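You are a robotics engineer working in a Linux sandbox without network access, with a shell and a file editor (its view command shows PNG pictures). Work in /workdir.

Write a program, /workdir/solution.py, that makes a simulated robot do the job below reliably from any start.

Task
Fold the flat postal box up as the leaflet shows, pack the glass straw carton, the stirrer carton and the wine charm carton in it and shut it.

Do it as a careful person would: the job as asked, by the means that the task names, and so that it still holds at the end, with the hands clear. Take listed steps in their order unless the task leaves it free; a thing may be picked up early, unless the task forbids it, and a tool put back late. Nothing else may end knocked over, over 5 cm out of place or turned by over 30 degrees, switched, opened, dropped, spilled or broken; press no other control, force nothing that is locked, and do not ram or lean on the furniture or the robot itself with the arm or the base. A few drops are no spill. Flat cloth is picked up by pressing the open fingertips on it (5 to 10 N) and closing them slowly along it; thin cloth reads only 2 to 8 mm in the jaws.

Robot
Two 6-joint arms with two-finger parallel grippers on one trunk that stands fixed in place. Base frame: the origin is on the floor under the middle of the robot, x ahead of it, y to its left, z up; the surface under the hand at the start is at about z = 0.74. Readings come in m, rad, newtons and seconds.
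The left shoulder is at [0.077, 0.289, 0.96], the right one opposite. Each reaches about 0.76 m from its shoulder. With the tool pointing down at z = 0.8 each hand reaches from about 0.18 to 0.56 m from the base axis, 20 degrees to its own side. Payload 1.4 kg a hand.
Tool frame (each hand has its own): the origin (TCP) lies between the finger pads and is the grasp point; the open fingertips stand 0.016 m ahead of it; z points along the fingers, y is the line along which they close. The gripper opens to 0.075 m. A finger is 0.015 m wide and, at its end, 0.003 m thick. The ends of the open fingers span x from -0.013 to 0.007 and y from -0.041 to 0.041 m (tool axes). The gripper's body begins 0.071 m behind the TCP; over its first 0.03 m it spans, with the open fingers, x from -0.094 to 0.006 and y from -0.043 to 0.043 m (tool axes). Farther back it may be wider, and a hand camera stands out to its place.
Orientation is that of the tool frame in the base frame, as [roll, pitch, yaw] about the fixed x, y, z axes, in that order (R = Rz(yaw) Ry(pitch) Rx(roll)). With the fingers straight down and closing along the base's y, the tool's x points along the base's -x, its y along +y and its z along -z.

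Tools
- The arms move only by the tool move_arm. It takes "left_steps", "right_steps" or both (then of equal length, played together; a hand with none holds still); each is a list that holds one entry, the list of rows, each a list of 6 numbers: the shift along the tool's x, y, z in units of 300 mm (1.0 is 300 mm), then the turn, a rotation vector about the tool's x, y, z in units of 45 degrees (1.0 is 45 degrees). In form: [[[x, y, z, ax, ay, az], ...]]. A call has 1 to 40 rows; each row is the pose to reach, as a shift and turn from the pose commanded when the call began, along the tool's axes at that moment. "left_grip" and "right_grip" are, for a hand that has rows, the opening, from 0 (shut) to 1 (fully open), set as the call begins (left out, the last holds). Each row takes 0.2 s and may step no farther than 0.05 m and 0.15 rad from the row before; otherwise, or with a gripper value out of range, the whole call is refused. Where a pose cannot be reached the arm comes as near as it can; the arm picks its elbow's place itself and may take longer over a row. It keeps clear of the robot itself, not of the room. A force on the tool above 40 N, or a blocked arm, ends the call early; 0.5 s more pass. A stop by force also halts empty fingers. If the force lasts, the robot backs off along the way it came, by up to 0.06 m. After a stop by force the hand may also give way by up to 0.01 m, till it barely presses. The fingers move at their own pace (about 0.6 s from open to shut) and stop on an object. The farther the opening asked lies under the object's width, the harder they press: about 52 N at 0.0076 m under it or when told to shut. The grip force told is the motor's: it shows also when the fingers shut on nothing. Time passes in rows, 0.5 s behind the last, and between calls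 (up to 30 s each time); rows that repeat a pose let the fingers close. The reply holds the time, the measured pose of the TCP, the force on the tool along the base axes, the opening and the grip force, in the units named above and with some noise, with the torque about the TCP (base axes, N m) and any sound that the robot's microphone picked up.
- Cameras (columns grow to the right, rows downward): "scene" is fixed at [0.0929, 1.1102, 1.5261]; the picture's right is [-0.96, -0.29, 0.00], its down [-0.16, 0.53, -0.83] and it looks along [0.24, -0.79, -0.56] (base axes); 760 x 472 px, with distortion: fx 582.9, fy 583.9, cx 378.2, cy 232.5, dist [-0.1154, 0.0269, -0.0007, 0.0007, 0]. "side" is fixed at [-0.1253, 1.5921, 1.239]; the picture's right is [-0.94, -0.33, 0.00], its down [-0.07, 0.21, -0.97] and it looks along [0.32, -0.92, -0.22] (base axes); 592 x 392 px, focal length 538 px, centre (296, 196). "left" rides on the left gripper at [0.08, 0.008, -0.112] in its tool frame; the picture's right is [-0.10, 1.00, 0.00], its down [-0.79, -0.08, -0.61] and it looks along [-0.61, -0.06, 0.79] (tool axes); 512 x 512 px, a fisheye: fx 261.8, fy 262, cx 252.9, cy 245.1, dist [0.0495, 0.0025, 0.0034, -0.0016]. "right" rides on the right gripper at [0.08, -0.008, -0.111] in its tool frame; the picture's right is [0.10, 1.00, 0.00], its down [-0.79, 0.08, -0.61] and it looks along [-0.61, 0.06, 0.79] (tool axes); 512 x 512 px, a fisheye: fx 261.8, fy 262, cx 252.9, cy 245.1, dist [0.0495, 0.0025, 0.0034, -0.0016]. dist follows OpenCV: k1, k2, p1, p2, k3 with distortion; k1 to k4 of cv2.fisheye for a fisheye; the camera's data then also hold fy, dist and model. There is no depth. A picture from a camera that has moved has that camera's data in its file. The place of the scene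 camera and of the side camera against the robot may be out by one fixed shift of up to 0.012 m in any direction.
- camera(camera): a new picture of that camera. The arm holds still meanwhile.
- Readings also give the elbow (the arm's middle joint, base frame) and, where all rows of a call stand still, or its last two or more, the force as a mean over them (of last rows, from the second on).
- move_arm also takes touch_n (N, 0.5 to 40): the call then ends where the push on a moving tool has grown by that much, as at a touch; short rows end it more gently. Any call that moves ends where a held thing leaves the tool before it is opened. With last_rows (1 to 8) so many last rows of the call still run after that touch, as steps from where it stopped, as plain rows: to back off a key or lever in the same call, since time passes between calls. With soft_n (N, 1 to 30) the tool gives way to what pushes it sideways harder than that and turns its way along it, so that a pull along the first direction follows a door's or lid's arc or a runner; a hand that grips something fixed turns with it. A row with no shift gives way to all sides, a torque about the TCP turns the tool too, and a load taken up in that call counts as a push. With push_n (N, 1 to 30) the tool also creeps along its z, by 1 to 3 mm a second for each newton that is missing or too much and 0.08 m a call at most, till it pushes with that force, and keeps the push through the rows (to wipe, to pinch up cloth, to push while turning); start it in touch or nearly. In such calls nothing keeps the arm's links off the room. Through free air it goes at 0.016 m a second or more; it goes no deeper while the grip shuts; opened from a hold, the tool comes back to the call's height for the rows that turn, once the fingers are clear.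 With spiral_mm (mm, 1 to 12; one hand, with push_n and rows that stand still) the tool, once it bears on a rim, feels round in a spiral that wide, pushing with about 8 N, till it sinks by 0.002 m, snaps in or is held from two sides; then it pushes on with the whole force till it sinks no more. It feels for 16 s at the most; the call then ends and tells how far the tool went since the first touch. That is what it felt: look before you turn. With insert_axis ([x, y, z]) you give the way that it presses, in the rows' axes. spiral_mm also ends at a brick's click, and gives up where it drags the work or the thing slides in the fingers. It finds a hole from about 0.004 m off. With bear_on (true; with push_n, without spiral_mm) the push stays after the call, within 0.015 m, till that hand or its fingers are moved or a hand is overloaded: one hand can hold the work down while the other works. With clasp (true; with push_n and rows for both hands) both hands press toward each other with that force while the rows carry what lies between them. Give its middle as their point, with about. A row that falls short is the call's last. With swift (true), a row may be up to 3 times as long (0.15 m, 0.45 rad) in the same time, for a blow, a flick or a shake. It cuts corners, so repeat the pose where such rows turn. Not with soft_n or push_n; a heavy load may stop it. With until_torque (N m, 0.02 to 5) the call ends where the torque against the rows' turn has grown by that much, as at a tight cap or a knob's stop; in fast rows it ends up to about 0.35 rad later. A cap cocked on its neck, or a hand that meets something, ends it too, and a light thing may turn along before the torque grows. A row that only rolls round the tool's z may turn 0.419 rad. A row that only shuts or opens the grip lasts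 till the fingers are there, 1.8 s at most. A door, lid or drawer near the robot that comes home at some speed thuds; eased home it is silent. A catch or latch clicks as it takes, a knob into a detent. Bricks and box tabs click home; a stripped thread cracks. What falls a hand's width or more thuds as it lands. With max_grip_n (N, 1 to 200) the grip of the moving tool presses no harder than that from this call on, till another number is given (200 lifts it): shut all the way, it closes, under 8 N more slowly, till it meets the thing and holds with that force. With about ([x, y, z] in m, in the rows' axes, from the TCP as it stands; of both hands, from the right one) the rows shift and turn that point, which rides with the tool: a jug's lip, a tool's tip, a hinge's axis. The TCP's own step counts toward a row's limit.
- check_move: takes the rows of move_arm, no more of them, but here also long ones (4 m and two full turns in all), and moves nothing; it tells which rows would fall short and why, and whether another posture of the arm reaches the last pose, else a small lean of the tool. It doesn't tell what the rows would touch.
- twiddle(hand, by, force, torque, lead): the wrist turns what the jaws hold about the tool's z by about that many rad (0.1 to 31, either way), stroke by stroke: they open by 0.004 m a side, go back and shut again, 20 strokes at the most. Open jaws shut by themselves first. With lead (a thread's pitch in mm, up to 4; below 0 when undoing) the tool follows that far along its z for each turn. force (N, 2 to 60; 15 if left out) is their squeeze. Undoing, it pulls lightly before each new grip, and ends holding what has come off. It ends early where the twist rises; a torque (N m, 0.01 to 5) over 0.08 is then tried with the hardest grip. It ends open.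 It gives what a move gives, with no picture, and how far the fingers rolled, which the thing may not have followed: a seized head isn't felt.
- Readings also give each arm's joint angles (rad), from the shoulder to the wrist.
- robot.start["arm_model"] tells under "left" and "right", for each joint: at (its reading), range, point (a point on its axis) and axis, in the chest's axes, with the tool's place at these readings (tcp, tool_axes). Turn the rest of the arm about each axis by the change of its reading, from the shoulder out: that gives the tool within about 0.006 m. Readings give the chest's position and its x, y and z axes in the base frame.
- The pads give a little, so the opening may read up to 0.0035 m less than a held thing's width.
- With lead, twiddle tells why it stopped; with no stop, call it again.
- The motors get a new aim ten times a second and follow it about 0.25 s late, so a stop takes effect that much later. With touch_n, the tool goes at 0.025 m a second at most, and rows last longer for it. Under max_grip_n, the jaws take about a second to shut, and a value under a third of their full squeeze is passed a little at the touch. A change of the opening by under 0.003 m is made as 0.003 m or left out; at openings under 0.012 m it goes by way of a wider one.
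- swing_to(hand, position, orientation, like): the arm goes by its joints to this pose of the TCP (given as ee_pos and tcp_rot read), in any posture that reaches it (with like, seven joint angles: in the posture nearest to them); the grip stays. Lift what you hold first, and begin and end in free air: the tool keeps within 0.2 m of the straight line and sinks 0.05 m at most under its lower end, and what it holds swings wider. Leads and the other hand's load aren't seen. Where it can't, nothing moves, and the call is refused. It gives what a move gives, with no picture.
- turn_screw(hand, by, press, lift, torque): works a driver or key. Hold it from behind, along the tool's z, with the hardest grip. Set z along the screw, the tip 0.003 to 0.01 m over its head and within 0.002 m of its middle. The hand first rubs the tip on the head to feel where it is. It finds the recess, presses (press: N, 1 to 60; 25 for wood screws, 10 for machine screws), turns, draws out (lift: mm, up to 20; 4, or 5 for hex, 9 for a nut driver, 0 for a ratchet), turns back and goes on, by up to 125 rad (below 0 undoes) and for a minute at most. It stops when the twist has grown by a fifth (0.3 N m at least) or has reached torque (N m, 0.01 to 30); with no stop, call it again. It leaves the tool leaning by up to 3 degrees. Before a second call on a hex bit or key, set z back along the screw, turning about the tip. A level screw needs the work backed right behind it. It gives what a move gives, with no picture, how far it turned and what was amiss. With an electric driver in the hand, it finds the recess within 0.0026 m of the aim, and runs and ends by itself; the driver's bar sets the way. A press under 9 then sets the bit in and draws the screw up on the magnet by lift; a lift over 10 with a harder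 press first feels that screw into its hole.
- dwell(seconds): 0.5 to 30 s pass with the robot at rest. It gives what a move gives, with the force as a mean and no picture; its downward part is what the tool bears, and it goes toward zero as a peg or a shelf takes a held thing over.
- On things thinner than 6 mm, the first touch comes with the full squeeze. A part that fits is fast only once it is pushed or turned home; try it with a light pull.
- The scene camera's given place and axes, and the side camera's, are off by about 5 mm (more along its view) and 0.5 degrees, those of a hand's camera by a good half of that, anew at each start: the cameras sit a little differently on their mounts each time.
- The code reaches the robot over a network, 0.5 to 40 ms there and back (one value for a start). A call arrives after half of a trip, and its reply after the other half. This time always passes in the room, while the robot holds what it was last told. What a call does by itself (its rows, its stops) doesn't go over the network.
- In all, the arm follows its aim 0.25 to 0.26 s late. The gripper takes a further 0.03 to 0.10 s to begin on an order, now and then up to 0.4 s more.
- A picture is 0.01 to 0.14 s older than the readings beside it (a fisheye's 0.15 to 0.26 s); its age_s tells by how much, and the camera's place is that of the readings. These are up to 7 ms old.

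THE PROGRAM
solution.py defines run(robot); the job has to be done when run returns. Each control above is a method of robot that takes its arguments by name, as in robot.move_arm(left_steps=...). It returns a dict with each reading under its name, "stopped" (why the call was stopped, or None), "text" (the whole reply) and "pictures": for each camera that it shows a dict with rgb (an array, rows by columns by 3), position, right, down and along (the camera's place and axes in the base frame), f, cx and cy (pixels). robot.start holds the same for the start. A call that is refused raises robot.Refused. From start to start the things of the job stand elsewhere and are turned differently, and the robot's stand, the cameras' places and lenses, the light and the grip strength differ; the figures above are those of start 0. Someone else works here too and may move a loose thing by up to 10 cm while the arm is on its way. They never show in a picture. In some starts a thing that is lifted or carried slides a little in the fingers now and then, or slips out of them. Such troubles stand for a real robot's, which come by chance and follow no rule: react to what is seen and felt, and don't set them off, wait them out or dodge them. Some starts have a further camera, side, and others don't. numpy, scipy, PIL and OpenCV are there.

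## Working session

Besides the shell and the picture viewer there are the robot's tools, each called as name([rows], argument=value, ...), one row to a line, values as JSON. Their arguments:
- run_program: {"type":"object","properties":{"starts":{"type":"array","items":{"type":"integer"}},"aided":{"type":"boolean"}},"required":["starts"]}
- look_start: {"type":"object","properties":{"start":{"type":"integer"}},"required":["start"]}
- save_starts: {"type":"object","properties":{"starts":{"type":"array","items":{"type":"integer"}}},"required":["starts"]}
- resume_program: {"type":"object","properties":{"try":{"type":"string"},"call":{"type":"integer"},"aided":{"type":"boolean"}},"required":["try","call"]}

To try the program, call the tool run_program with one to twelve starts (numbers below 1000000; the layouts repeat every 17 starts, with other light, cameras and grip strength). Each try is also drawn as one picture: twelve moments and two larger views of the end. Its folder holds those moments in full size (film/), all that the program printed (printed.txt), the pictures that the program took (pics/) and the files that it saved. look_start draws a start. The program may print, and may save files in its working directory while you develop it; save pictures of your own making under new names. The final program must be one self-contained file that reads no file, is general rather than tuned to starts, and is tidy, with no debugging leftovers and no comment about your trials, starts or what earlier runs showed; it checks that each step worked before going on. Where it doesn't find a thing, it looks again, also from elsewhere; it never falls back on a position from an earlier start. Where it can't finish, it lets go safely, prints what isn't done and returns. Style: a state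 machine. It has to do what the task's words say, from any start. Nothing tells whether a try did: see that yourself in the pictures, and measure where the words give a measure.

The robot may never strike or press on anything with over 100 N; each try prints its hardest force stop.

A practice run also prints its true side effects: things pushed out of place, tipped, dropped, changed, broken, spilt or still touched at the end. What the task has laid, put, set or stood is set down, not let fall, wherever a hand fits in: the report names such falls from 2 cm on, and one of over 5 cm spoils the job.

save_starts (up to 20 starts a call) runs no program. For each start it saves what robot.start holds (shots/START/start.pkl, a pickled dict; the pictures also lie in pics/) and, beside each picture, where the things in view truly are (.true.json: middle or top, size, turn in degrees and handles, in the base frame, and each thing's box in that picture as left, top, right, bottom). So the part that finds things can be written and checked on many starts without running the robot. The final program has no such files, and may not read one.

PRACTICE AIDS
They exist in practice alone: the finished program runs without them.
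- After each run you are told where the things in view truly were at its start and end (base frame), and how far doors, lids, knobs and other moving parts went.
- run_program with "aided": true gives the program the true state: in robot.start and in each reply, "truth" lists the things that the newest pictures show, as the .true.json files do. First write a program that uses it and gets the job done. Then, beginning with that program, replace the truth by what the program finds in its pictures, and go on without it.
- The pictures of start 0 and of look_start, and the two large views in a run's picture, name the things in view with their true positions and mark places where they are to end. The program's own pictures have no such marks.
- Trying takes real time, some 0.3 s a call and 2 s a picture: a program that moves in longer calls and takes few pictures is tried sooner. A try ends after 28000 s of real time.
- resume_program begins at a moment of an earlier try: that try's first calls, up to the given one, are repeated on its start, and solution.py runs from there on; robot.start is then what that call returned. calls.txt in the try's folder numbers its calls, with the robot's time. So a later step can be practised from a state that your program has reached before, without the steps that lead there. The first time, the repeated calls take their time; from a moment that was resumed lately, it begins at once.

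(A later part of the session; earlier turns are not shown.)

```bash
cd /workdir/src; cat g_steps.py
```

```text
# ======================================================================== the steps

# With the box at these places (x, y, heading), both arms reach its sides, its body, or its lid while that lies flat.
SIDES_HOME, BODY_HOME, LID_HOME = np.array([[0.41, 0.15, 30], [0.41, 0.17, 82], [0.52, 0.135, 160]])
RIM = 0.056


def _finger_skin():
    """Points on the shut fingers, from their tip."""
    points = []
    for z in np.r_[np.linspace(0.0145, -0.005, 20), np.linspace(-0.007, -0.055, 21)]:
        thickness = np.interp(-z, [-0.015, 0, 0.02, 0.04, 0.057], [0.003, 0.0048, 0.01, 0.017, 0.024])
        points += product((0.0065, np.interp(-z, [-0.015, 0.04], [-0.005, -0.05])), (thickness, -thickness), [z])
    return np.array(points) - TIP


FINGER_SKIN = _finger_skin()

# The middle of the free edge by which a panel is folded, its width, and how far aside a hand may take it.
FreeEdge = namedtuple('FreeEdge', 'spot width aside')
FREE_EDGES = {'side_l': FreeEdge((0, 0.1548), 0.0533, 0.05), 'side_r': FreeEdge((0, -0.1548), 0.0533, 0.05),
              'wing_l': FreeEdge((0.218, 0.142), 0.045, 0.018), 'wing_r': FreeEdge((0.218, -0.142), 0.045, 0.018)}


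def home_for(name):
    return SIDES_HOME if name in SIDES else LID_HOME


def rest_after(fold):
    """The angle to which card springs back from a fold that was held for some seconds."""
    return 0.64 * max(fold - 11, 0)


def edge_height(name, angles):
    return apply(panel_pose(name, angles), [*FREE_EDGES[name].spot, 0])[2]


def lean(toward, tilt, roll):
    """Fingers down, then pointing by `tilt` toward an azimuth; `roll` turns the jaws."""
    return about(UP, toward) @ about(Y, -tilt) @ about(UP, roll) @ DOWN


def slope(tilt, side, roll):
    """Fingers down, then pointing by `side` to the left and by `tilt` toward the lid."""
    return about(Y, -tilt) @ about(X, side) @ about(UP, roll) @ DOWN


def lowest_corner(axes):
    """The x of the fingertip's corner that meets a level face first."""
    return 0.001 if abs(axes[2, 0]) < 0.05 else -0.005 if axes[2, 0] > 0 else 0.007


def lying(angles):
    return [name for name, matrix in zip(PANELS, panel_poses(angles)) if matrix[2, 2] > 0.99]


def upright_stops(way, opening, height, angles):
    yield Stop('hover', way.shifted(UP * height), opening, angles)
    yield Stop('near', way.shifted(UP * height / 2), opening, angles)
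    yield Stop('work', way, opening, angles)


# ---- a hand that holds the box down

def hold_stops(way, opening, later, angles):
    yield Stop('above', way.shifted(UP * 0.06), opening, angles)
    yield Stop('hold', way, opening, angles)
    yield Stop('alone', way.shifted(), opening, {**angles, **later})


def floor_holds(spots, force, later, angles):
    """Options to press the shut fingers on flat card, at spots that are given with their merit."""
    leans = [(0, 0, roll) for roll in range(0, 360, 60)] + list(product(range(0, 360, 45), (18, 35), range(0, 360, 90)))
    touch = lying(angles)
    return [Option(merit - tilt / 200, touch,
                   partial(hold_stops, Way([*spot, 0.001], lean(toward, tilt, roll), -UP * force), 0, later))
            for spot, merit in spots for toward, tilt, roll in leans]


def rim_holds(force, later, places=(-0.06, 0, 0.06), azimuths=(-90, -45, 0, 45, 90), tilts=(20, 35, 48)):
    """Options to press the shut fingers on the top of the front wall."""
    return [Option(-tilt / 200 - abs(y) * 3, FRONT_WALL + EARS[:2],
                   partial(hold_stops, Way([-0.0732, y, RIM], lean(toward, tilt, roll), -UP * force), 0, later))
            for y, toward, tilt, roll in product(places, azimuths, tilts, range(0, 360, 45))]


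# ---- raising a flat panel by its edge, between the open jaws of one hand

class JawLift(namedtuple('JawLift', 'name along flip side')):
    """One fingertip presses the blank inside of the crease; the other one grips the panel's edge and rises."""

    def way(self, inside, roll, opening, press=0, lift=0, pull=0):
        crease, outward, _, axis = hinge(self.name, {})
        crease = crease + axis * (([*FREE_EDGES[self.name].spot, 0] - crease) @ axis + self.along)
        across = outward * np.cos(np.radians(roll)) + UP * np.sin(np.radians(roll))
        up = cross(axis, across)
        fingers = about(across, self.side) @ -up
        axes = frame(fingers, cross(across * self.flip, fingers))
        at = np.array([lowest_corner(axes), -self.flip * opening / 2, TIP[2]])
        force = up * lift - UP * press - outward * pull
        return Way(crease - outward * inside + UP * CARD / 2, axes, force, at, cross(across * opening, up * lift))

    def rows(self, inside, rest):
        """The panel's angle, the hand's roll, the opening and the outer finger's lift, as the hand rolls."""
        width, first = FREE_EDGES[self.name].width, np.radians(-2.4)
        height = width * np.sin(np.radians(rest) - first) - inside * np.sin(first)
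        for roll in first + np.radians([0, 2, 4.5, 7, 10, 13.5, 17, 21]):
            slant = np.arcsin(min((height + inside * np.sin(roll)) / width, 0.94))
            angle = np.degrees(roll + slant)
            opening = width * np.cos(slant) + inside * np.cos(roll) + CARD / 2 * np.sin(slant)
            lift = 0.19 / width * min((angle - rest) / 13, 1) * np.cos(slant)
            yield angle, np.degrees(roll), opening, lift * (1 if rest < 2 else np.interp(slant, [0.1, 0.5], [0.7, 0]))

    def inside(self, opening, rest):
        return opening - FREE_EDGES[self.name].width * np.cos(np.radians(rest))

    def stops(self, angles):
        inside = self.inside(0.069, angles[self.name])
        yield Stop('hover', self.way(inside, -2.4, WIDE).shifted(UP * 0.06), WIDE, angles)
        yield Stop('work', self.way(inside, -2.4, WIDE, 24), WIDE, angles)
        yield Stop('work', self.way(inside, 20, 0.06, 24), 0.06, {**angles, self.name: 50})


def edge_lifting(name, angles):
    touch, aside = with_children(name) + lying(angles), FREE_EDGES[name].aside * 0.6
    lifts = [JawLift(name, *rest) for rest in product((0, -aside, aside), (1, -1), (0, -12, 12, -25, 25))]
    options = [Option(-abs(lift.side) / 100 - abs(lift.along) * 6, touch, lift.stops, lift) for lift in lifts]
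    return Step(Choices(options, angles, least_share=0.9), home=home_for(name))


# ---- pushing a panel round with the shut fingers

def against(name, angles, spot, axes, force):
    """The shut fingers touch the outer face of a panel, with their tip behind that spot of the blank."""
    matrix, number, skin = panel_pose(name, angles), NUMBER[name], FINGER_SKIN @ axes.T
    local = skin @ matrix[:3, :3] + [*spot, 0]
    over = ((local >= PANEL_LOW[number]) & (local <= PANEL_HIGH[number]))[:, :2].all(1)
    tip = apply(matrix, [*spot, -local[over, 2].max()])
    tip[2] = max(tip[2], -skin[:, 2].min())
    return Way(tip, axes, matrix[:3, 2] * force)


def behind(name, angles, spot, axes, force, depth=0.014):
    """The shut fingers touch a rising panel from outside, with their tip `depth` below that spot of its edge."""
    _, outward, normal, _ = hinge(name, angles)
    away, skin = hinge(name, {}).outward, FINGER_SKIN @ axes.T
    if outward @ away < 0:
        return against(name, angles, spot - away[:2] * depth, axes, force)
    edge = apply(panel_pose(name, angles), [*spot, 0])
    height = max(edge[2] - depth, 0) - skin[:, 2].min()
    below = edge[2] - height - skin[:, 2]
    offsets = np.where(below >= 0, -below * (outward @ away) / max(outward[2], 0.05) - skin @ away, -1)
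    contact = skin[offsets.argmax()]
    inward = 0 if name == 'lid' else np.interp(outward[2], [0.35, 0.8], [5, 0])
    return Way(edge + away * offsets.max() + UP * (height - edge[2]) + contact, axes,
               normal * force - outward * inward, TIP + contact @ axes)


def push_stops(name, spot, axes, stages, angles):
    """Get behind a panel's free edge and push it through the stages: (phase, angles, force)."""
    rest, away = sum(angles[key] for key in stages[0][1]), hinge(name, {}).outward
    first = behind(name, angles, spot, axes, 0)
    under = (apply(panel_pose(name, angles), [*spot, 0]) - apply(first.tool, TIP)) @ away
    back = away * (under + 0.014) if rest < 90 else -hinge(name, angles).normal * 0.015
    yield Stop('hover', first.shifted(back + UP * 0.05), 0, angles)
    yield Stop('near', first.shifted(back), 0, angles)
    yield Stop('work', first.pushing(first.force * 0.8), 0, angles)
    for phase, stage, force in stages:
        more, state = sum(stage.values()) - rest, {**angles, **stage}
        if more > 5:
            yield Stop(phase, behind(name, state, spot, axes, force * min(more / 14, 1)), 0, state)


def pushing_leans(inward, gap):
    """Axes, with their merit, in which the fingertips get under an edge that stands `gap` above the table."""
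    gap = np.clip(gap, 0.008, 0.016)
    for turn, tilt, roll in product((0, -30, 30, -60, 60), (8, 20, 32, 42), range(0, 360, 45)):
        axes = lean(azimuth(inward) + turn, tilt, roll)
        skin = FINGER_SKIN @ axes.T
        height, reach = skin[:, 2] - skin[:, 2].min(), skin @ inward
        bite = reach[height < gap - 0.005].max() - reach[(height > gap - 0.001) & (height < gap + 0.008)].max()
        if bite > 0.0005:
            yield axes, min(bite, 0.004) * 100 - abs(turn) / 250 - 0.4


def sweeping(name, angles):
    """Fold a side or a wing far over, so that it springs back to a right angle."""
    edge, (_, outward, _, axis) = FREE_EDGES[name], hinge(name, {})
    rising = (20, 30, 42, 55, 68, 82, 96, 110, 124, 136)
    if name in SIDES:
        stages = [('work', {name: angle}, 3.8) for angle in rising] + [('bear', {name: 143}, 11), ('bear', {name: 149}, 20)]
        spots = [((x, outward[1] * y), 3 * y - 1.5 * abs(x)) for x in (-0.11, -0.05, 0, 0.05, 0.11) for y in (-0.04, -0.01, 0.02)]
    else:
        stages = [('work', {name: angle}, 4.5) for angle in rising + (148, 158, 166)]
        spots = [((0.218 + x, -outward[1] * y), -3 * y) for x in (-0.06, -0.03, 0, 0.03) for y in (0, 0.02, 0.045)]
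    options = [Option(merit - 0.1 * abs(k), with_children(name) + ['lid'],
                      partial(push_stops, name, edge.spot + axis[:2] * edge.aside * k, axes, stages))
               for axes, merit in pushing_leans(-outward, edge_height(name, angles)) for k in (0, -1, 1)]
    holds = floor_holds(spots, 16, stages[-1][1], angles)
    return Step(Choices(options, angles), Choices(holds, angles), home_for(name))


# ---- rolling the front wall over the ears

# The front wall's angle as it rises, and by how much its top and the inner wall give meanwhile.
FRONT_RISE = [(12, 4, 3), (22, 8, 7), (32, 10, 9), (44, 10, 9), (56, 9, 8), (68, 8, 7), (80, 8, 7), (90, 12, 10)]
# The inner fingertip's place from the front crease, the tool's tilt, the opening, the angles of the
# wall's top and of the inner wall, and the push of the outer finger on the front wall.
FRONT_ROLL = [(0.024, 0.091, 22, 0.066, 28, 12, 0), (0.036, 0.08, 22, 0.066, 47, 12, 0),
              (0.043, 0.068, 22, 0.066, 66, 12, 0), (0.046, 0.056, 22, 0.06, 80, 14, 0),
              (0.0455, 0.046, 17, 0.051, 86, 22, 3), (0.0435, 0.035, 11, 0.047, 88, 36, 7),
              (0.041, 0.023, 5, 0.043, 90, 46, 9), (0.0385, 0.012, 0, 0.04, 90, 52, 9)]


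def roll_stops(y, side, roll, angles):
    def given(name, give):
        return max(angles[name] + give / 2, give)

    stages = [('work', {'front': front, 'top': given('top', top), 'inner': given('inner', inner)}, 3.2)
              for front, top, inner in FRONT_RISE]
    forward = Y * np.sign(slope(26, side, roll)[0, 1])
    for phase, way, _, state in push_stops('inner', np.array([-0.188, y]), slope(26, side, roll), stages, angles):
        opening = np.interp(sum(state[name] for name in FRONT_WALL), [41, 83], [0, 0.066])
        yield Stop(phase, Way(way.point, way.axes, way.force, way.at + forward * opening / 2), opening, state)
    for x, z, tilt, opening, top, inner, push in FRONT_ROLL:
        if top + inner < min(angles['top'] + angles['inner'] + 10, 130):
            continue
        axes, state = slope(tilt, side, roll), {**angles, 'front': 90, 'top': top, 'inner': inner}
        force, torque = hinge('inner', state).normal * 6.5 + X * push, cross(-axes @ forward * opening, X * push)
        way = Way(PANELS['front'].crease + [x, y, z], axes, force, TIP + forward * opening / 2, torque)
        yield Stop('roll', way, opening, state)


def rolling(angles):
    """Push the front wall up with the shut fingers, then roll the inner wall over it between the opened jaws."""
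    touch = FRONT_WALL + EARS[:2] + ('floor',)
    options = [Option(-abs(y) * 6 - abs(side) / 100, touch, partial(roll_stops, y, side, roll))
               for y, side, roll in product((0, -0.025, 0.025), (0, -15, 15, -30, 30), (90, -90))]
    spots = [((x, y), 0.1 - 3 * abs(y) - 3 * x) for x in (0.03, 0.055) for y in (-0.05, -0.025, 0, 0.025, 0.05)]
    holds = floor_holds(spots, 15, {'front': 90, 'top': 45, 'inner': 45}, angles)
    return Step(Choices(options, angles), Choices(holds, angles), BODY_HOME)


def clamping(angles):
    """Come down astride the front wall once it is rolled."""
    options = [Option(-abs(y) * 6 - abs(side) / 100, FRONT_WALL + EARS[:2] + ('floor',),
                      partial(upright_stops, Way([-0.073, y, 0.008], slope(0, side, roll)), 0.036, 0.085))
               for y, side, roll in product((0, -0.025, 0.025), (0, -15, 15, -30, 30), (90, -90))]
    return Step(Choices(options, angles), home=BODY_HOME)


def seating(angles):
    """Press the top of the front wall, so that the inner wall's tabs go home in their slots."""
    presses = rim_holds(18, {}, (0, -0.03, 0.03), range(0, 360, 45), (4, 12, 22))
    return Step(Choices(presses, angles), home=BODY_HOME)


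# ---- turning a panel that is held by its faces

def pinch(name, angles, spot, slant, flip):
    """The jaws hold a spot of a panel; the fingers point at its crease, turned by `slant` in its plane."""
    _, outward, normal, _ = hinge(name, angles)
    fingers = about(normal, slant) @ -outward
    point = apply(panel_pose(name, angles), [*spot, CARD / 2])
    return Way(point, frame(fingers, cross(normal * flip, fingers)), at=NOTHING)


def pinch_stops(first, turning, last, opening, angles):
    """Take a panel at `first`, turn it through the pairs (way, angles) and let it go at the pair `last`."""
    yield Stop('hover', first.withdrawn(0.045), opening, angles)
    yield Stop('near', first, opening, angles)
    for way, state in turning:
        yield Stop('work', way, CARD, state)
    yield Stop('ease', last[0], 0.024, last[1])
    yield Stop('leave', last[0].withdrawn(0.042), 0.024, last[1])


def bend_stops(name, spot, slant, flip, lag, fold, rest, along, angles):
    """Bend a panel to the angle `fold` and let it go at `rest`; the jaws meet it turned ahead by `lag`."""
    def held(angle, force=NOTHING):
        state = {**angles, **along, name: angle}
        return pinch(name, state, spot, slant, flip).pushing(force), state

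    start, opening = angles[name] + lag, 0.04 if name == 'flap' else 0.032
    first = Way(pinch(name, angles, spot, slant, flip).point, held(start)[0].axes, at=NOTHING)
    first = first.shifted(UP * max(0.002 - gripper_balls(first.tool, opening)[:, 2].min(), 0))
    turning = [held(angle, -UP * (0 if name == 'flap' else 2)) for angle in np.linspace(start, fold, 8)]
    return pinch_stops(first, turning, held(rest), opening, angles)


def ear_grip(name, reach, height, slant, flip):
    """The spot, slant and flip for a pinch that takes an ear from above."""
    along, across = hinge(name, {}).outward[0], hinge(PANELS[name].parent, {}).outward[1]
    return (along * (0.0732 + reach), across * (0.1015 + height)), along * across * (90 + slant), flip


def ear_bending(name, angles):
    """Take an ear from above and turn it about its upright crease, in two goes where the wrist cannot turn so far."""
    side, options = PANELS[name].parent, []
    folds = (161, 115) if angles[name] < 40 else (161,)
    for reach, slant, flip, lag, fold in product((0.044, 0.05), (0, -15, 15, -28, 28, -40, 40), (1, -1), (0, 18), folds):
        grip = ear_grip(name, reach, 0.0475, slant, flip)
        fingers = apply(pinch(name, {side: 90, name: fold}, *grip).tool, FINGER_SKIN + TIP)
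        if np.abs(fingers[fingers[:, 2] < RIM, 1]).max() < 0.0965:
            options.append(Option((fold - 161) / 80 - abs(slant) / 100 - (reach - 0.044) * 10 - lag / 100, (name, side),
                                  partial(bend_stops, name, *grip, lag, fold, rest_after(fold), {side: 90.5})))
    spots = [((x, y), -abs(x) - abs(y)) for x in (-0.165, -0.105, -0.05, 0, 0.05, 0.105, 0.17) for y in (-0.065, 0, 0.065)
             if ('inner' if x < -0.08 else 'lid' if x > 0.08 else 'floor') in lying(angles)]
    holds = floor_holds(spots, 12, {name: 130}, angles)
    return Step(Choices(options, angles), Choices(holds, angles), BODY_HOME)


def tip_stops(ear, grip, tilt, angles):
    def held(floor, front, force):
        state = {**angles, 'floor': floor, 'front': front}
        return pinch(ear, state, *grip).pushing(-UP * force), state

    turning = [held(angle, max(angle, angles['front']), min(angle / 4, 4)) for angle in np.linspace(0, tilt, 6)]
    return pinch_stops(turning[0][0], turning, held(0, rest_after(tilt), 0), 0.032, angles)


def front_tipping(angles):
    """Take the box by a front ear and tip it forward, so that the table bends the front wall up."""
    options = [Option((tilt - 38) / 20 - abs(slant) / 100, (ear, PANELS[ear].parent),
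                      partial(tip_stops, ear, ear_grip(ear, 0.036, 0.041, slant, flip), tilt))
               for ear, slant, flip, tilt in product(EARS[:2], (0, -15, 15, -28, 28), (1, -1), (38, 32))]
    return Step(Choices(options, angles), home=BODY_HOME)


def flap_bending(angles):
    options = [Option(-abs(slant) / 200 - lag / 60 - abs(y) * 2, ['flap'],
                      partial(bend_stops, 'flap', (0.305, y), slant, flip, lag, 137, rest_after(137), {}))
               for y, slant, flip, lag in product((0, -0.045, 0.045), (0, -20, 20, -40, 40), (1, -1), (0, 15, 30))]
    return Step(Choices(options, angles), Choices(rim_holds(10, {}), angles), BODY_HOME)


def raise_stops(wing, flip, first_slant, last_slant, top, angles):
    across = hinge(wing, {}).outward[1]

    def held(back, lid, slant, push):
        state = {**angles, 'back': back, 'lid': lid}
        _, outward, normal, _ = hinge('back', state)
        way = pinch(wing, state, (0.196, across * 0.128), across * slant, flip)
        return way if push is None else way.pushing(normal * push + outward * 1.5), state

    turning = [held(angles['back'] + (top - angles['back']) * share, max(angles['lid'] * (1 - share), min(50 * share, 7)),
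                    first_slant + (last_slant - first_slant) * share, min(20 * share, 3)) for share in np.linspace(0, 1, 8)]
    last = held(top * 0.62, 0, (first_slant + last_slant) / 2, None)
    return pinch_stops(turning[0][0].shifted(), turning, last, 0.03, angles)


def back_raising(angles):
    """Take the lid loosely by a wing and stand the back wall up."""
    options = [Option((top - 86) / 30 - abs(first - last) / 100, WINGS, partial(raise_stops, wing, flip, first, last, top))
               for wing, flip, top, first, last in product(WINGS, (1, -1), (86, 76), (0, -25), (-10, -25, -40, -55))]
    spots = [((x, y), -3 * abs(y)) for x in (-0.03, 0) for y in (-0.05, 0, 0.05)]
    holds = floor_holds(spots, 12, {'back': 86, 'lid': 7}, angles)
    return Step(Choices(options, angles), Choices(holds, angles), BODY_HOME)


# ---- sliding the box, packing it and shutting it

def handle_grips(names, angles):
    """The choices for taking the box by one of these sides; one that is still low is bent up in the jaws."""
    options = []
    for name, k, slant, flip, lag in product(names, (0, -1, 1), (0, -22, 22, -40, 40), (1, -1), (0, 15, 25, 35, 45)):
        edge, (_, outward, _, axis), fold = FREE_EDGES[name], hinge(name, {}), angles[name] + lag
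        spot = edge.spot + (axis * edge.aside * 0.7 * k - outward * (0.017 if angles[name] > 45 else 0.009))[:2]
        if lag == 0 or fold < 70:
            stops = partial(bend_stops, name, spot, slant, flip, lag, fold, max(rest_after(fold), angles[name]), {})
            options.append(Option(-abs(slant) / 100 - lag / 60 - abs(k) / 8, [name, 'floor'], stops, name))
    return Choices(options, angles)


def carton_grips(carton):
    """Ways to hold a carton across its width, in its own frame, each with its merit."""
    leans = list(product((0, -12, 12, -24, 24, -34, 34), [0])) + list(product((0, -20, 20, -34, 34), (-11, 11)))
    for x, (tilt, side), roll in product(carton.size[0] * np.array([0, -0.2, 0.2]), leans, (0, 180)):
        axes = slope(tilt, side, roll)
        way = Way([x, 0, 0.003 + abs(side) / 2000], axes, at=np.array([lowest_corner(axes), 0, TIP[2]]))
        yield way, -abs(tilt) / 100 - abs(x) * 15 - abs(side) / 9


def picking(carton, scene):
    """The choices for taking a carton where it lies, with the jaws as wide as its neighbours allow."""
    options, others = [], scene.others(carton)
    for way, merit in carton_grips(carton):
        for opening in np.minimum(carton.size[1] + np.array([0.024, 0.014, 0.007]), WIDE):
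            balls = gripper_balls(way.within(carton.pose).tool, opening)
            if all((other.gaps(balls) - GRIPPER[:, 3]).min() > 0.003 for other in others):
                stops = partial(upright_stops, way.within(inverse(scene.box) @ carton.pose), opening, 0.08)
                options.append(Option(merit + 20 * (opening - carton.size[1]), (THINGS, 'floor'), stops, (way, opening)))
                break
    return Choices(options, scene.angles) if options else None


def placing(hand, carton, grips, height, angles):
    berths = [pose([*carton.slot, height], about(UP, turn)) for turn in (0, 180)]
    options = [Option(merit, ['floor'], partial(upright_stops, grip[0].within(berth), carton.size[1] + 0.004, 0.08), grip)
               for (grip, merit), berth in product(grips, berths)]
    return Step(Choices(options, angles), home=BODY_HOME, hands=[hand])


SHUTTING = ([('work', {'back': back, 'lid': lid}, 2)
             for back, lid in ((44, 5), (55, 7), (66, 9), (78, 11), (87, 15), (88, 26), (88, 36), (88, 44))]
            + [('tuck', {'back': 88, 'lid': 50 + 6 * k}, 2 + 0.8 * k) for k in range(6)]
            + [('alone', {'back': 89, 'lid': 85}, 6), ('alone', {'back': 90, 'lid': 89}, 6)])


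def shutting(angles):
    """One hand pushes the lid over; the fingers of the other stand on the front wall and lead the flap in."""
    options = [Option(merit - abs(y) * 2, ('lid', 'flap'), partial(push_stops, 'lid', np.array([0.262, y]), axes, SHUTTING))
               for axes, merit in pushing_leans(-X, 0.016) for y in (0, -0.03, 0.03)]
    guides = []
    for y, side, roll in product((0, -0.03, 0.03), (0, -15, 15), (90, 270)):
        axes = slope(21, side, roll)
        way = Way([-0.0738, y, 0.0555], axes, -UP * 14, np.array([lowest_corner(axes), -np.sign(axes[0, 1]) * 0.0055, TIP[2]]))
        guides.append(Option(-abs(side) / 100 - abs(y) * 2, FRONT_WALL + EARS[:2] + ('flap',),
                             partial(hold_stops, way, 0.005, {'back': 88, 'lid': 65, 'flap': 105})))
    return Step(Choices(options, angles), Choices(guides, angles), BODY_HOME, in_line=12)
```

```bash
cd /workdir/src; cat a_geometry.py c_box.py e_motion.py
```

```text
"""Fold a flat postal box, pack three cartons in it and shut it.

The parts, in their order: geometry, the arms, the model of the box, sight, motion,
the planner, the steps that it chooses among, and the state machine that does the job.
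Lengths are in metres and forces in newtons; joints are in radians, other angles in degrees.
"""
import re
from collections import Counter, defaultdict, namedtuple
from contextlib import suppress
from copy import copy
from functools import cached_property, lru_cache, partial
from itertools import product

import cv2
import numpy as np
from scipy import ndimage
from scipy.spatial.distance import cdist
from scipy.spatial.transform import Rotation
from scipy.stats import siegelslopes

# ======================================================================== geometry

X, Y, UP = np.eye(3)
NOTHING = np.zeros(3)
TABLE = 0.74


class Trouble(Exception):
    """A step cannot go on as it was planned."""


class Hopeless(Trouble):
    """A step has been tried as often as makes sense."""


def norm(vectors):
    return np.sqrt(np.square(vectors).sum(-1))


def dot(a, b):
    return (a * b).sum(-1)


def unit(vectors):
    return vectors / norm(vectors)[..., None]


def cross(a, b):
    a, b = np.asarray(a), np.asarray(b)
    return a[..., [1, 2, 0]] * b[..., [2, 0, 1]] - a[..., [2, 0, 1]] * b[..., [1, 2, 0]]


def rotation(vector):
    return cv2.Rodrigues(np.array(vector, float))[0]


def rotation_vector(axes):
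    return cv2.Rodrigues(np.array(axes))[0].ravel()


def about(axis, degrees):
    return rotation(axis * np.radians(degrees))


def spin(axis, radians):
    """Rotations about the coordinate axis with that number, for an array of angles."""
    i, j = (axis + 1) % 3, (axis + 2) % 3
    axes = np.zeros(np.shape(radians) + (3, 3))
    axes[..., axis, axis] = 1
    axes[..., i, i] = axes[..., j, j] = np.cos(radians)
    axes[..., j, i] = np.sin(radians)
    axes[..., i, j] = -axes[..., j, i]
    return axes


def pose(point, axes=np.eye(3)):
    matrix = np.zeros(np.shape(point)[:-1] + (4, 4))
    matrix[..., :3, :3], matrix[..., :3, 3], matrix[..., 3, 3] = axes, point, 1
    return matrix


def nudge(change):
    """The pose that is given as a shift and a rotation vector."""
    return pose(change[:3], rotation(change[3:]))


def inverse(matrix):
    return np.linalg.inv(matrix)


def change_to(start, end):
    """The shift and the rotation vector that lead from one pose to another, along the axes of the first."""
    change = inverse(start) @ end
    return np.r_[change[:3, 3], rotation_vector(change[:3, :3])]


def apply(matrix, points):
    """Carry one point or a list of points by a pose, or by each of an array of poses."""
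    points = np.asarray(points, float)
    origin = matrix[..., :3, 3] if points.ndim == 1 else matrix[..., None, :3, 3]
    return points @ matrix[..., :3, :3].swapaxes(-1, -2) + origin


def frame(z, x):
    z = unit(z)
    x = unit(x - z * (x @ z))
    return np.column_stack([x, cross(z, x), z])


def on_table(place):
    """The pose of what lies on the table at (x, y, heading)."""
    place = np.asarray(place, float)
    return pose(place * [1, 1, 0] + UP * TABLE, spin(2, np.radians(place[..., 2])))


def azimuth(direction):
    return np.degrees(np.arctan2(direction[1], direction[0]))


def wrap(degrees):
    return (degrees + 180) % 360 - 180


def place_of(matrix):
    return np.array([matrix[0, 3], matrix[1, 3], azimuth(matrix[:3, 0])])


def effort(start, goals):
    """How far the outer parts of the box have to go between places."""
    return np.hypot(norm((goals - start)[..., :2]), np.radians(wrap((goals - start)[..., 2])) * 0.2)


# ======================================================================== the box
# The box's frame lies under the middle of its floor: x points to the lid, y to the left side, z up.
# A panel is given as it lies in the flat blank; its angle counts from there, toward the inside.
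# The floor's own angle tips the whole box over its front crease.

CARD = 0.003
Panel = namedtuple('Panel', 'parent crease axis outline')
Hinge = namedtuple('Hinge', 'point outward normal axis')


def _panels():
    def mirrored(points):
        return [(x, -y) for x, y in points][::-1]

    def whole(half):
        return half + mirrored(half)

    side = [(-0.0732, 0.1015), (0.0732, 0.1015), (0.0732, 0.1548), (-0.0732, 0.1548)]
    back_ear = [(0.0732, 0.1035), (0.132, 0.1035), (0.132, 0.1425), (0.112, 0.1535), (0.0732, 0.1535)]
    front_ear = [(-x, y) for x, y in back_ear][::-1]
    wing = [(0.134, 0.097), (0.266, 0.097), (0.249, 0.142), (0.187, 0.142), (0.171, 0.135), (0.156, 0.125),
            (0.143, 0.112)]
    inner = [(-0.1363, 0.0985), (-0.188, 0.0975), (-0.188, 0.074), (-0.191, 0.072), (-0.191, 0.042), (-0.188, 0.04)]
    table = {
        'floor': (None, (-0.0766, 0), -Y, whole([(0.0766, 0.1015), (-0.0766, 0.1015)])),
        'side_l': ('floor', (0, 0.1015), X, side),
        'side_r': ('floor', (0, -0.1015), -X, mirrored(side)),
        'ear_lf': ('side_l', (-0.0732, 0), Y, front_ear),
        'ear_rf': ('side_r', (-0.0732, 0), Y, mirrored(front_ear)),
        'ear_lb': ('side_l', (0.0732, 0), -Y, back_ear),
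        'ear_rb': ('side_r', (0.0732, 0), -Y, mirrored(back_ear)),
        'front': ('floor', (-0.0766, 0), Y, whole([(-0.0766, 0.1025), (-0.1296, 0.1025)])),
        'top': ('front', (-0.1296, 0), Y, whole([(-0.1296, 0.0985), (-0.1363, 0.0985)])),
        'inner': ('top', (-0.1363, 0), Y, whole(inner)),
        'back': ('floor', (0.0766, 0), -Y, whole([(0.1297, 0.1015), (0.0766, 0.1015)])),
        'lid': ('back', (0.1297, 0), -Y, whole([(0.273, 0.097), (0.1297, 0.097)])),
        'wing_l': ('lid', (0, 0.097), X, wing),
        'wing_r': ('lid', (0, -0.097), -X, mirrored(wing)),
        'flap': ('lid', (0.273, 0), -Y, whole([(0.318, 0.079), (0.273, 0.091)])),
    }
    return {name: Panel(parent, np.array([*crease, CARD / 2]), axis, np.array(outline))
            for name, (parent, crease, axis, outline) in table.items()}


PANELS = _panels()
NUMBER = {name: number for number, name in enumerate(PANELS)}
HINGES = list(PANELS)[1:]
SIDES, WINGS = ('side_l', 'side_r'), ('wing_l', 'wing_r')
EARS = ('ear_lf', 'ear_rf', 'ear_lb', 'ear_rb')
FRONT_WALL = ('front', 'top', 'inner')
PANEL_LOW = np.array([[*panel.outline.min(0), 0] for panel in PANELS.values()])
PANEL_HIGH = np.array([[*panel.outline.max(0), CARD] for panel in PANELS.values()])


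def panel_poses(angles):
    """For each panel, the pose that carries it from the flat blank to its place in the box's frame."""
    return _panel_poses(tuple(angles.get(name, 0) for name in PANELS))


@lru_cache(4000)
def _panel_poses(angles):
    poses = []
    for panel, angle in zip(PANELS.values(), angles):
        turn, parent = about(panel.axis, angle), poses[NUMBER[panel.parent]] if panel.parent else np.eye(4)
        poses.append(parent @ pose(panel.crease - turn @ panel.crease, turn))
    return np.array(poses)


def panel_pose(name, angles):
    return panel_poses(angles)[NUMBER[name]]


def hinge(name, angles):
    """A point of a panel's crease, the way from there to its free edge, its inner normal and its axis."""
    matrix, panel = panel_pose(name, angles), PANELS[name]
    axis, normal = matrix[:3, :3] @ panel.axis, matrix[:3, 2]
    return Hinge(apply(matrix, panel.crease), cross(normal, axis), normal, axis)


def with_children(name):
    return [name] + [member for child in HINGES if PANELS[child].parent == name for member in with_children(child)]


def panel_gaps(points, poses):
    """How far points (..., n, 3) are from each of the panels at poses (..., panels, 4, 4): (..., panels, n)."""
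    local = (points[..., None, :, :] - poses[..., None, :3, 3]) @ poses[..., :3, :3]
    beyond = np.maximum(PANEL_LOW[:, None] - local, local - PANEL_HIGH[:, None])
    return norm(np.maximum(beyond, 0)) + np.minimum(beyond.max(-1), 0)


def outline_points(angles):
    """Points round all the panels, in the box's frame."""
    points = []
    for panel, matrix in zip(PANELS.values(), panel_poses(angles)):
        for a, b in zip(panel.outline, np.roll(panel.outline, -1, 0)):
            line = np.linspace(a, b, int(norm(b - a) / 0.04) + 1, endpoint=False)
            points.append(apply(matrix, np.c_[line, np.zeros(len(line))]))
    points = np.vstack(points)
    return points[np.unique(np.round(points / 0.012), axis=0, return_index=True)[1]]


# ======================================================================== motion

PARK = {hand: Way([0.37, 0.08 + 0.31 * side, 1.03], about(Y, -20) @ DOWN) for hand, side in SIDE.items()}
EASY_JOINTS = LIMITS[0] + [0.12, 0.12, 0.8, 0.12, 0.12, 0.12], LIMITS[1] - 0.12


def rows_between(start, end):
    """Commanded poses from start to end, each within what one row may do."""
    change = change_to(start, end)
    count = int(max(norm(change[:3]) / 0.048, norm(change[3:]) / 0.145)) + 1
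    return [start @ nudge(change * (k + 1) / count) for k in range(count)]


def steps_of(start, poses):
    return [[(change_to(start, end) / np.repeat([0.3, np.pi / 4], 3)).tolist() for end in poses]]


class Hands:
    """Moves the two arms: round what stands on the table, and against the card with a given force."""

    def __init__(self, robot, scene):
        self.robot, self.scene, self.arms = robot, scene, scene.arms
        self.time, self.heard = robot.start['time'], ''
        self.random = np.random.default_rng(0)

    def __getitem__(self, hand):
        return self.arms[hand]

    def call(self, control, **arguments):
        try:
            reply = getattr(self.robot, control)(**arguments)
        except self.robot.Refused as refusal:
            raise Trouble(f'{control} was refused: {refusal}') from refusal
        self.time = reply['time']
        self.heard += str(reply.get('heard', ''))
        for arm in self.arms.values():
            arm.read(reply)
        return reply

    def wait(self, seconds):
        self.call('dwell', seconds=seconds)

    def picture(self, camera):
        return self.robot.camera(camera=camera)['pictures'][camera]

    def move(self, paths, grips=None, step=0.025, turn=0.1, sense=None, **options):
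        """Take each hand through its list of ways; `grips` are openings that are set as the move begins."""
        commands = {}
        for hand, ways in paths.items():
            arm, poses = self[hand], [self[hand].command]
            for goal in ways:
                for way in arm.way.steps_to(goal, step, turn):
                    poses += rows_between(poses[-1], arm.aim(way, sense))
            commands[hand] = poses[1:]
        self.play(commands, grips or {}, options)

    def play(self, commands, grips, options):
        """Send commanded poses to the robot, and go on with them where a call ends early for no grave reason."""
        while commands:
            count = max(map(len, commands.values()))
            commands = {hand: poses + poses[-1:] * (count - len(poses)) for hand, poses in commands.items()}
            arguments, done = dict(options), min(count, 40)
            for hand, poses in commands.items():
                arguments[hand + '_steps'] = steps_of(self[hand].command, poses[:done])
                if hand in grips:
                    self[hand].grip = grips[hand]
                    arguments[hand + '_grip'] = grips[hand] / WIDE
            reply, grips = self.call('move_arm', **arguments), {}
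            slip = re.search(r'row (\d+).*left the tool', reply['stopped'] or '')
            if slip and not self.scene.carried:
                done = min(int(slip[1]), done) - 1
                commands = {hand: commands.get(hand, [arm.command] * count) for hand, arm in self.arms.items()}
                for arm in self.arms.values():
                    arm.command, arm.adrift = arm.reading, True
            else:
                done, lack = self.rows_played(reply, done)
                for hand, poses in commands.items():
                    before, last = ([self[hand].command] + poses)[done - 1:done + 1]
                    back = change_to(last, before)
                    self[hand].command = last @ nudge(back * min(lack / (norm(back[:3]) + 1e-6), 1))
                    commands[hand] = list(self[hand].command @ inverse(last) @ poses)
            commands = {hand: rows_between(self[hand].command, poses[done]) + poses[done + 1:]
                        for hand, poses in commands.items() if done < count}

    def rows_played(self, reply, sent):
        """With which row a call ended, and how far short of it; raises Trouble if that is far or if it was stopped."""
        shorts = np.array(re.findall(r'row (\d+):[^;]*; short by ([\d.]+) m and ([\d.]+) rad', reply['text']), float)
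        if reply['stopped'] or (shorts.reshape(-1, 3)[:, 1:] > [0.02, 0.12]).any():
            for arm in self.arms.values():
                arm.forget_aim()
            raise Trouble(reply['stopped'] or 'an arm fell short of its way')
        for arm in self.arms.values():
            arm.adrift |= len(shorts) > 0
        return (int(shorts[0, 0]), shorts[0, 1]) if len(shorts) else (sent, 0)

    def grip(self, hand, opening, force=200):
        self.play({hand: [self[hand].command] * 3}, {hand: opening}, {'max_grip_n': force})

    def settle(self, hand):
        """Give the arm its aim outright, since shifts from an unknown command would keep its error."""
        arm = self[hand]
        command = arm.aim(arm.way)
        like = np.insert(arm.joints, 2, 0).tolist()
        orientation = Rotation.from_matrix(command[:3, :3]).as_euler('xyz').tolist()
        reply = self.call('swing_to', hand=hand, position=command[:3, 3].tolist(), orientation=orientation, like=like)
        arm.command, arm.adrift = command, False
        self.rows_played(reply, 0)

    def route(self, hand, goal, opening):
        """Ways to the goal that keep clear of the box, the other arm and everything else."""
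        scene, start = self.scene, self[hand].way
        other, panels = self[OTHER[hand]].balls, scene.box @ panel_poses(scene.angles)

        def clearance(joints):
            balls, radii = arm_balls(hand, joints, opening), RADII
            between_arms = apart(balls, other) - 0.015
            if scene.carried:
                load = apply(links_at(hand, joints).tool, scene.carried.balls)
                balls, radii = np.hstack([balls, load]), np.r_[RADII, [0.015] * load.shape[1]]
            gaps = np.minimum(panel_gaps(balls, panels).min(1), np.minimum(scene.room.gaps(balls), balls[..., 2] - TABLE))
            return np.minimum((gaps - radii).min(1), between_arms), balls[:, 0]

        def raised(way, shift):
            return np.clip(solve_arm(hand, way.shifted(shift).tool)[0], *EASY_JOINTS)

        def detours():
            yield []
            park = raised(PARK[hand], NOTHING)
            for height in (0.05, 0.11, 0.18):
                first, last = raised(start, UP * height), raised(goal, UP * height)
                yield from ([first], [last], [first, last], [first, park, last])
            for k in range(150):
                shifts = self.random.normal([0, 0.04 * SIDE[hand], 0.1], 0.06, (2, 3))
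                yield [raised(start, shifts[0])] + [park] * (k % 2) + [raised(goal, shifts[1])]

        ends = solve_arm(hand, np.array([start.tool, goal.tool]))[0]
        (end_gaps, end_tips), best, least_lack = clearance(ends), None, 0.012
        for detour in detours():
            corners, path = [ends[0], *detour, ends[1]], []
            for a, b in zip(corners, corners[1:]):
                count = int(np.abs((b - a) * [1.5, 1.5, 1.3, 1, 1, 0.6]).max() / 0.07) + 1
                path += list(np.linspace(a, b, count + 1)[1:])
            gaps, tips = clearance(np.array(path))
            lack = (np.minimum(0.022, (end_gaps + 0.2 * cdist(tips, end_tips)).min(1)) - 0.003 - gaps).max()
            if lack < least_lack:
                best, least_lack = np.array(path), lack
            if lack <= 0:
                break
        if best is None:
            raise Trouble(f'there is no free way for the {hand} arm')
        return [Way(apply(tool, goal.at), tool[:3, :3], at=goal.at) for tool in links_at(hand, best).tool]

    def travel(self, hand, goal, opening=None):
        arm = self[hand]
        if opening is not None and opening < arm.grip:
            self.grip(hand, opening)
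        grips = {} if opening in (None, arm.grip) else {hand: opening}
        ways = self.route(hand, goal, max(arm.opening, opening or 0))
        self.move({hand: ways}, grips, step=0.04, turn=0.14)
        if arm.adrift:
            self.settle(hand)

    def park(self, hand):
        if norm(self[hand].way.tool - PARK[hand].tool).max() > 0.002:
            self.travel(hand, PARK[hand])

    def press(self, hand, way):
        """Come down on a way from above, gently, and then push with its force."""
        above = [way.shifted(UP * height) for height in (0.012, 0.005, 0.001)]
        self.move({hand: above + [way.pushing(-UP * 3), way]})

    def lift(self, hand, height=0.06):
        way = self[hand].way.shifted()
        self.move({hand: [way, way, way.shifted(UP * height)]})

    def follow(self, hand, stops, leeway, step=0.008):
        """Go through the stops, and make up for the arm's give by up to `leeway` along each of the box's axes."""
        arm, axes, ahead = self[hand], self.scene.box[:3, :3], np.zeros(3)
        for stop in stops:
            most = np.array(leeway(stop))
            for attempt in range(5):
                ahead = np.clip(ahead, -most, most)
                grips = {} if stop.opening == arm.grip else {hand: stop.opening}
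                self.move({hand: [stop.way.adjusted(axes @ ahead)]}, grips, step=step)
                error = (arm.point - stop.way.point) @ axes
                ahead -= 0.7 * error
                if norm(error[most > 0.01]) < 0.004 + 0.001 * attempt:
                    break

    def push_round(self, hand, stops, name, step=0.006, keep=0.6, most=8):
        """Turn a panel through the stops, in steps from where the hand has got to, with the force that it takes.

        Returns whether the hand came to the end without slipping off.
        """
        arm, ways = self[hand], [stop.way for stop in stops]
        normals = [self.scene.box[:3, :3] @ hinge(name, stop.angles).normal for stop in stops]
        marks = np.cumsum([0] + [norm(b.point - apply(a.tool, b.at)) for a, b in zip(ways, ways[1:])])
        end = marks[-1]

        def place(distance):
            position = np.interp(distance, marks, np.arange(len(ways)))
            i = min(int(position), len(ways) - 2)
            share = position - i
            return ways[i].toward(ways[i + 1], share), unit(normals[i] * (1 - share) + normals[i + 1] * share)

        aim, extra, offset = 0, 0, NOTHING
        for count in range(int(end / step * 1.6) + 12):
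            way, normal = place(aim)
            before, after = place(min(aim, end - 0.002) - 0.004)[0], place(aim + 0.002)[0]
            tangent = unit(after.point - apply(before.tool, after.at))
            sense = (solve_arm(hand, after.tool)[0] - solve_arm(hand, before.tool)[0]) / 0.002 if count else None
            self.move({hand: [way.adjusted(offset, normal * extra)]}, step=step * 1.5, sense=sense)
            lag = (way.point - arm.point) @ tangent
            aside = arm.point - way.point + lag * tangent
            if norm(aside) > 0.016 or lag < -0.025:
                return False
            if aim == end and lag < 0.003:
                return True
            if count:
                stiffness = 1 / ((jacobian(hand, arm.joints)[:, :3] @ normal) ** 2 / STIFFNESS).sum()
                extra = np.clip(extra + 0.6 * max(200, stiffness) * lag, -3, most)
            offset, aim = aside * keep, min(max(aim - lag, 0) + step, end)
        return False
```

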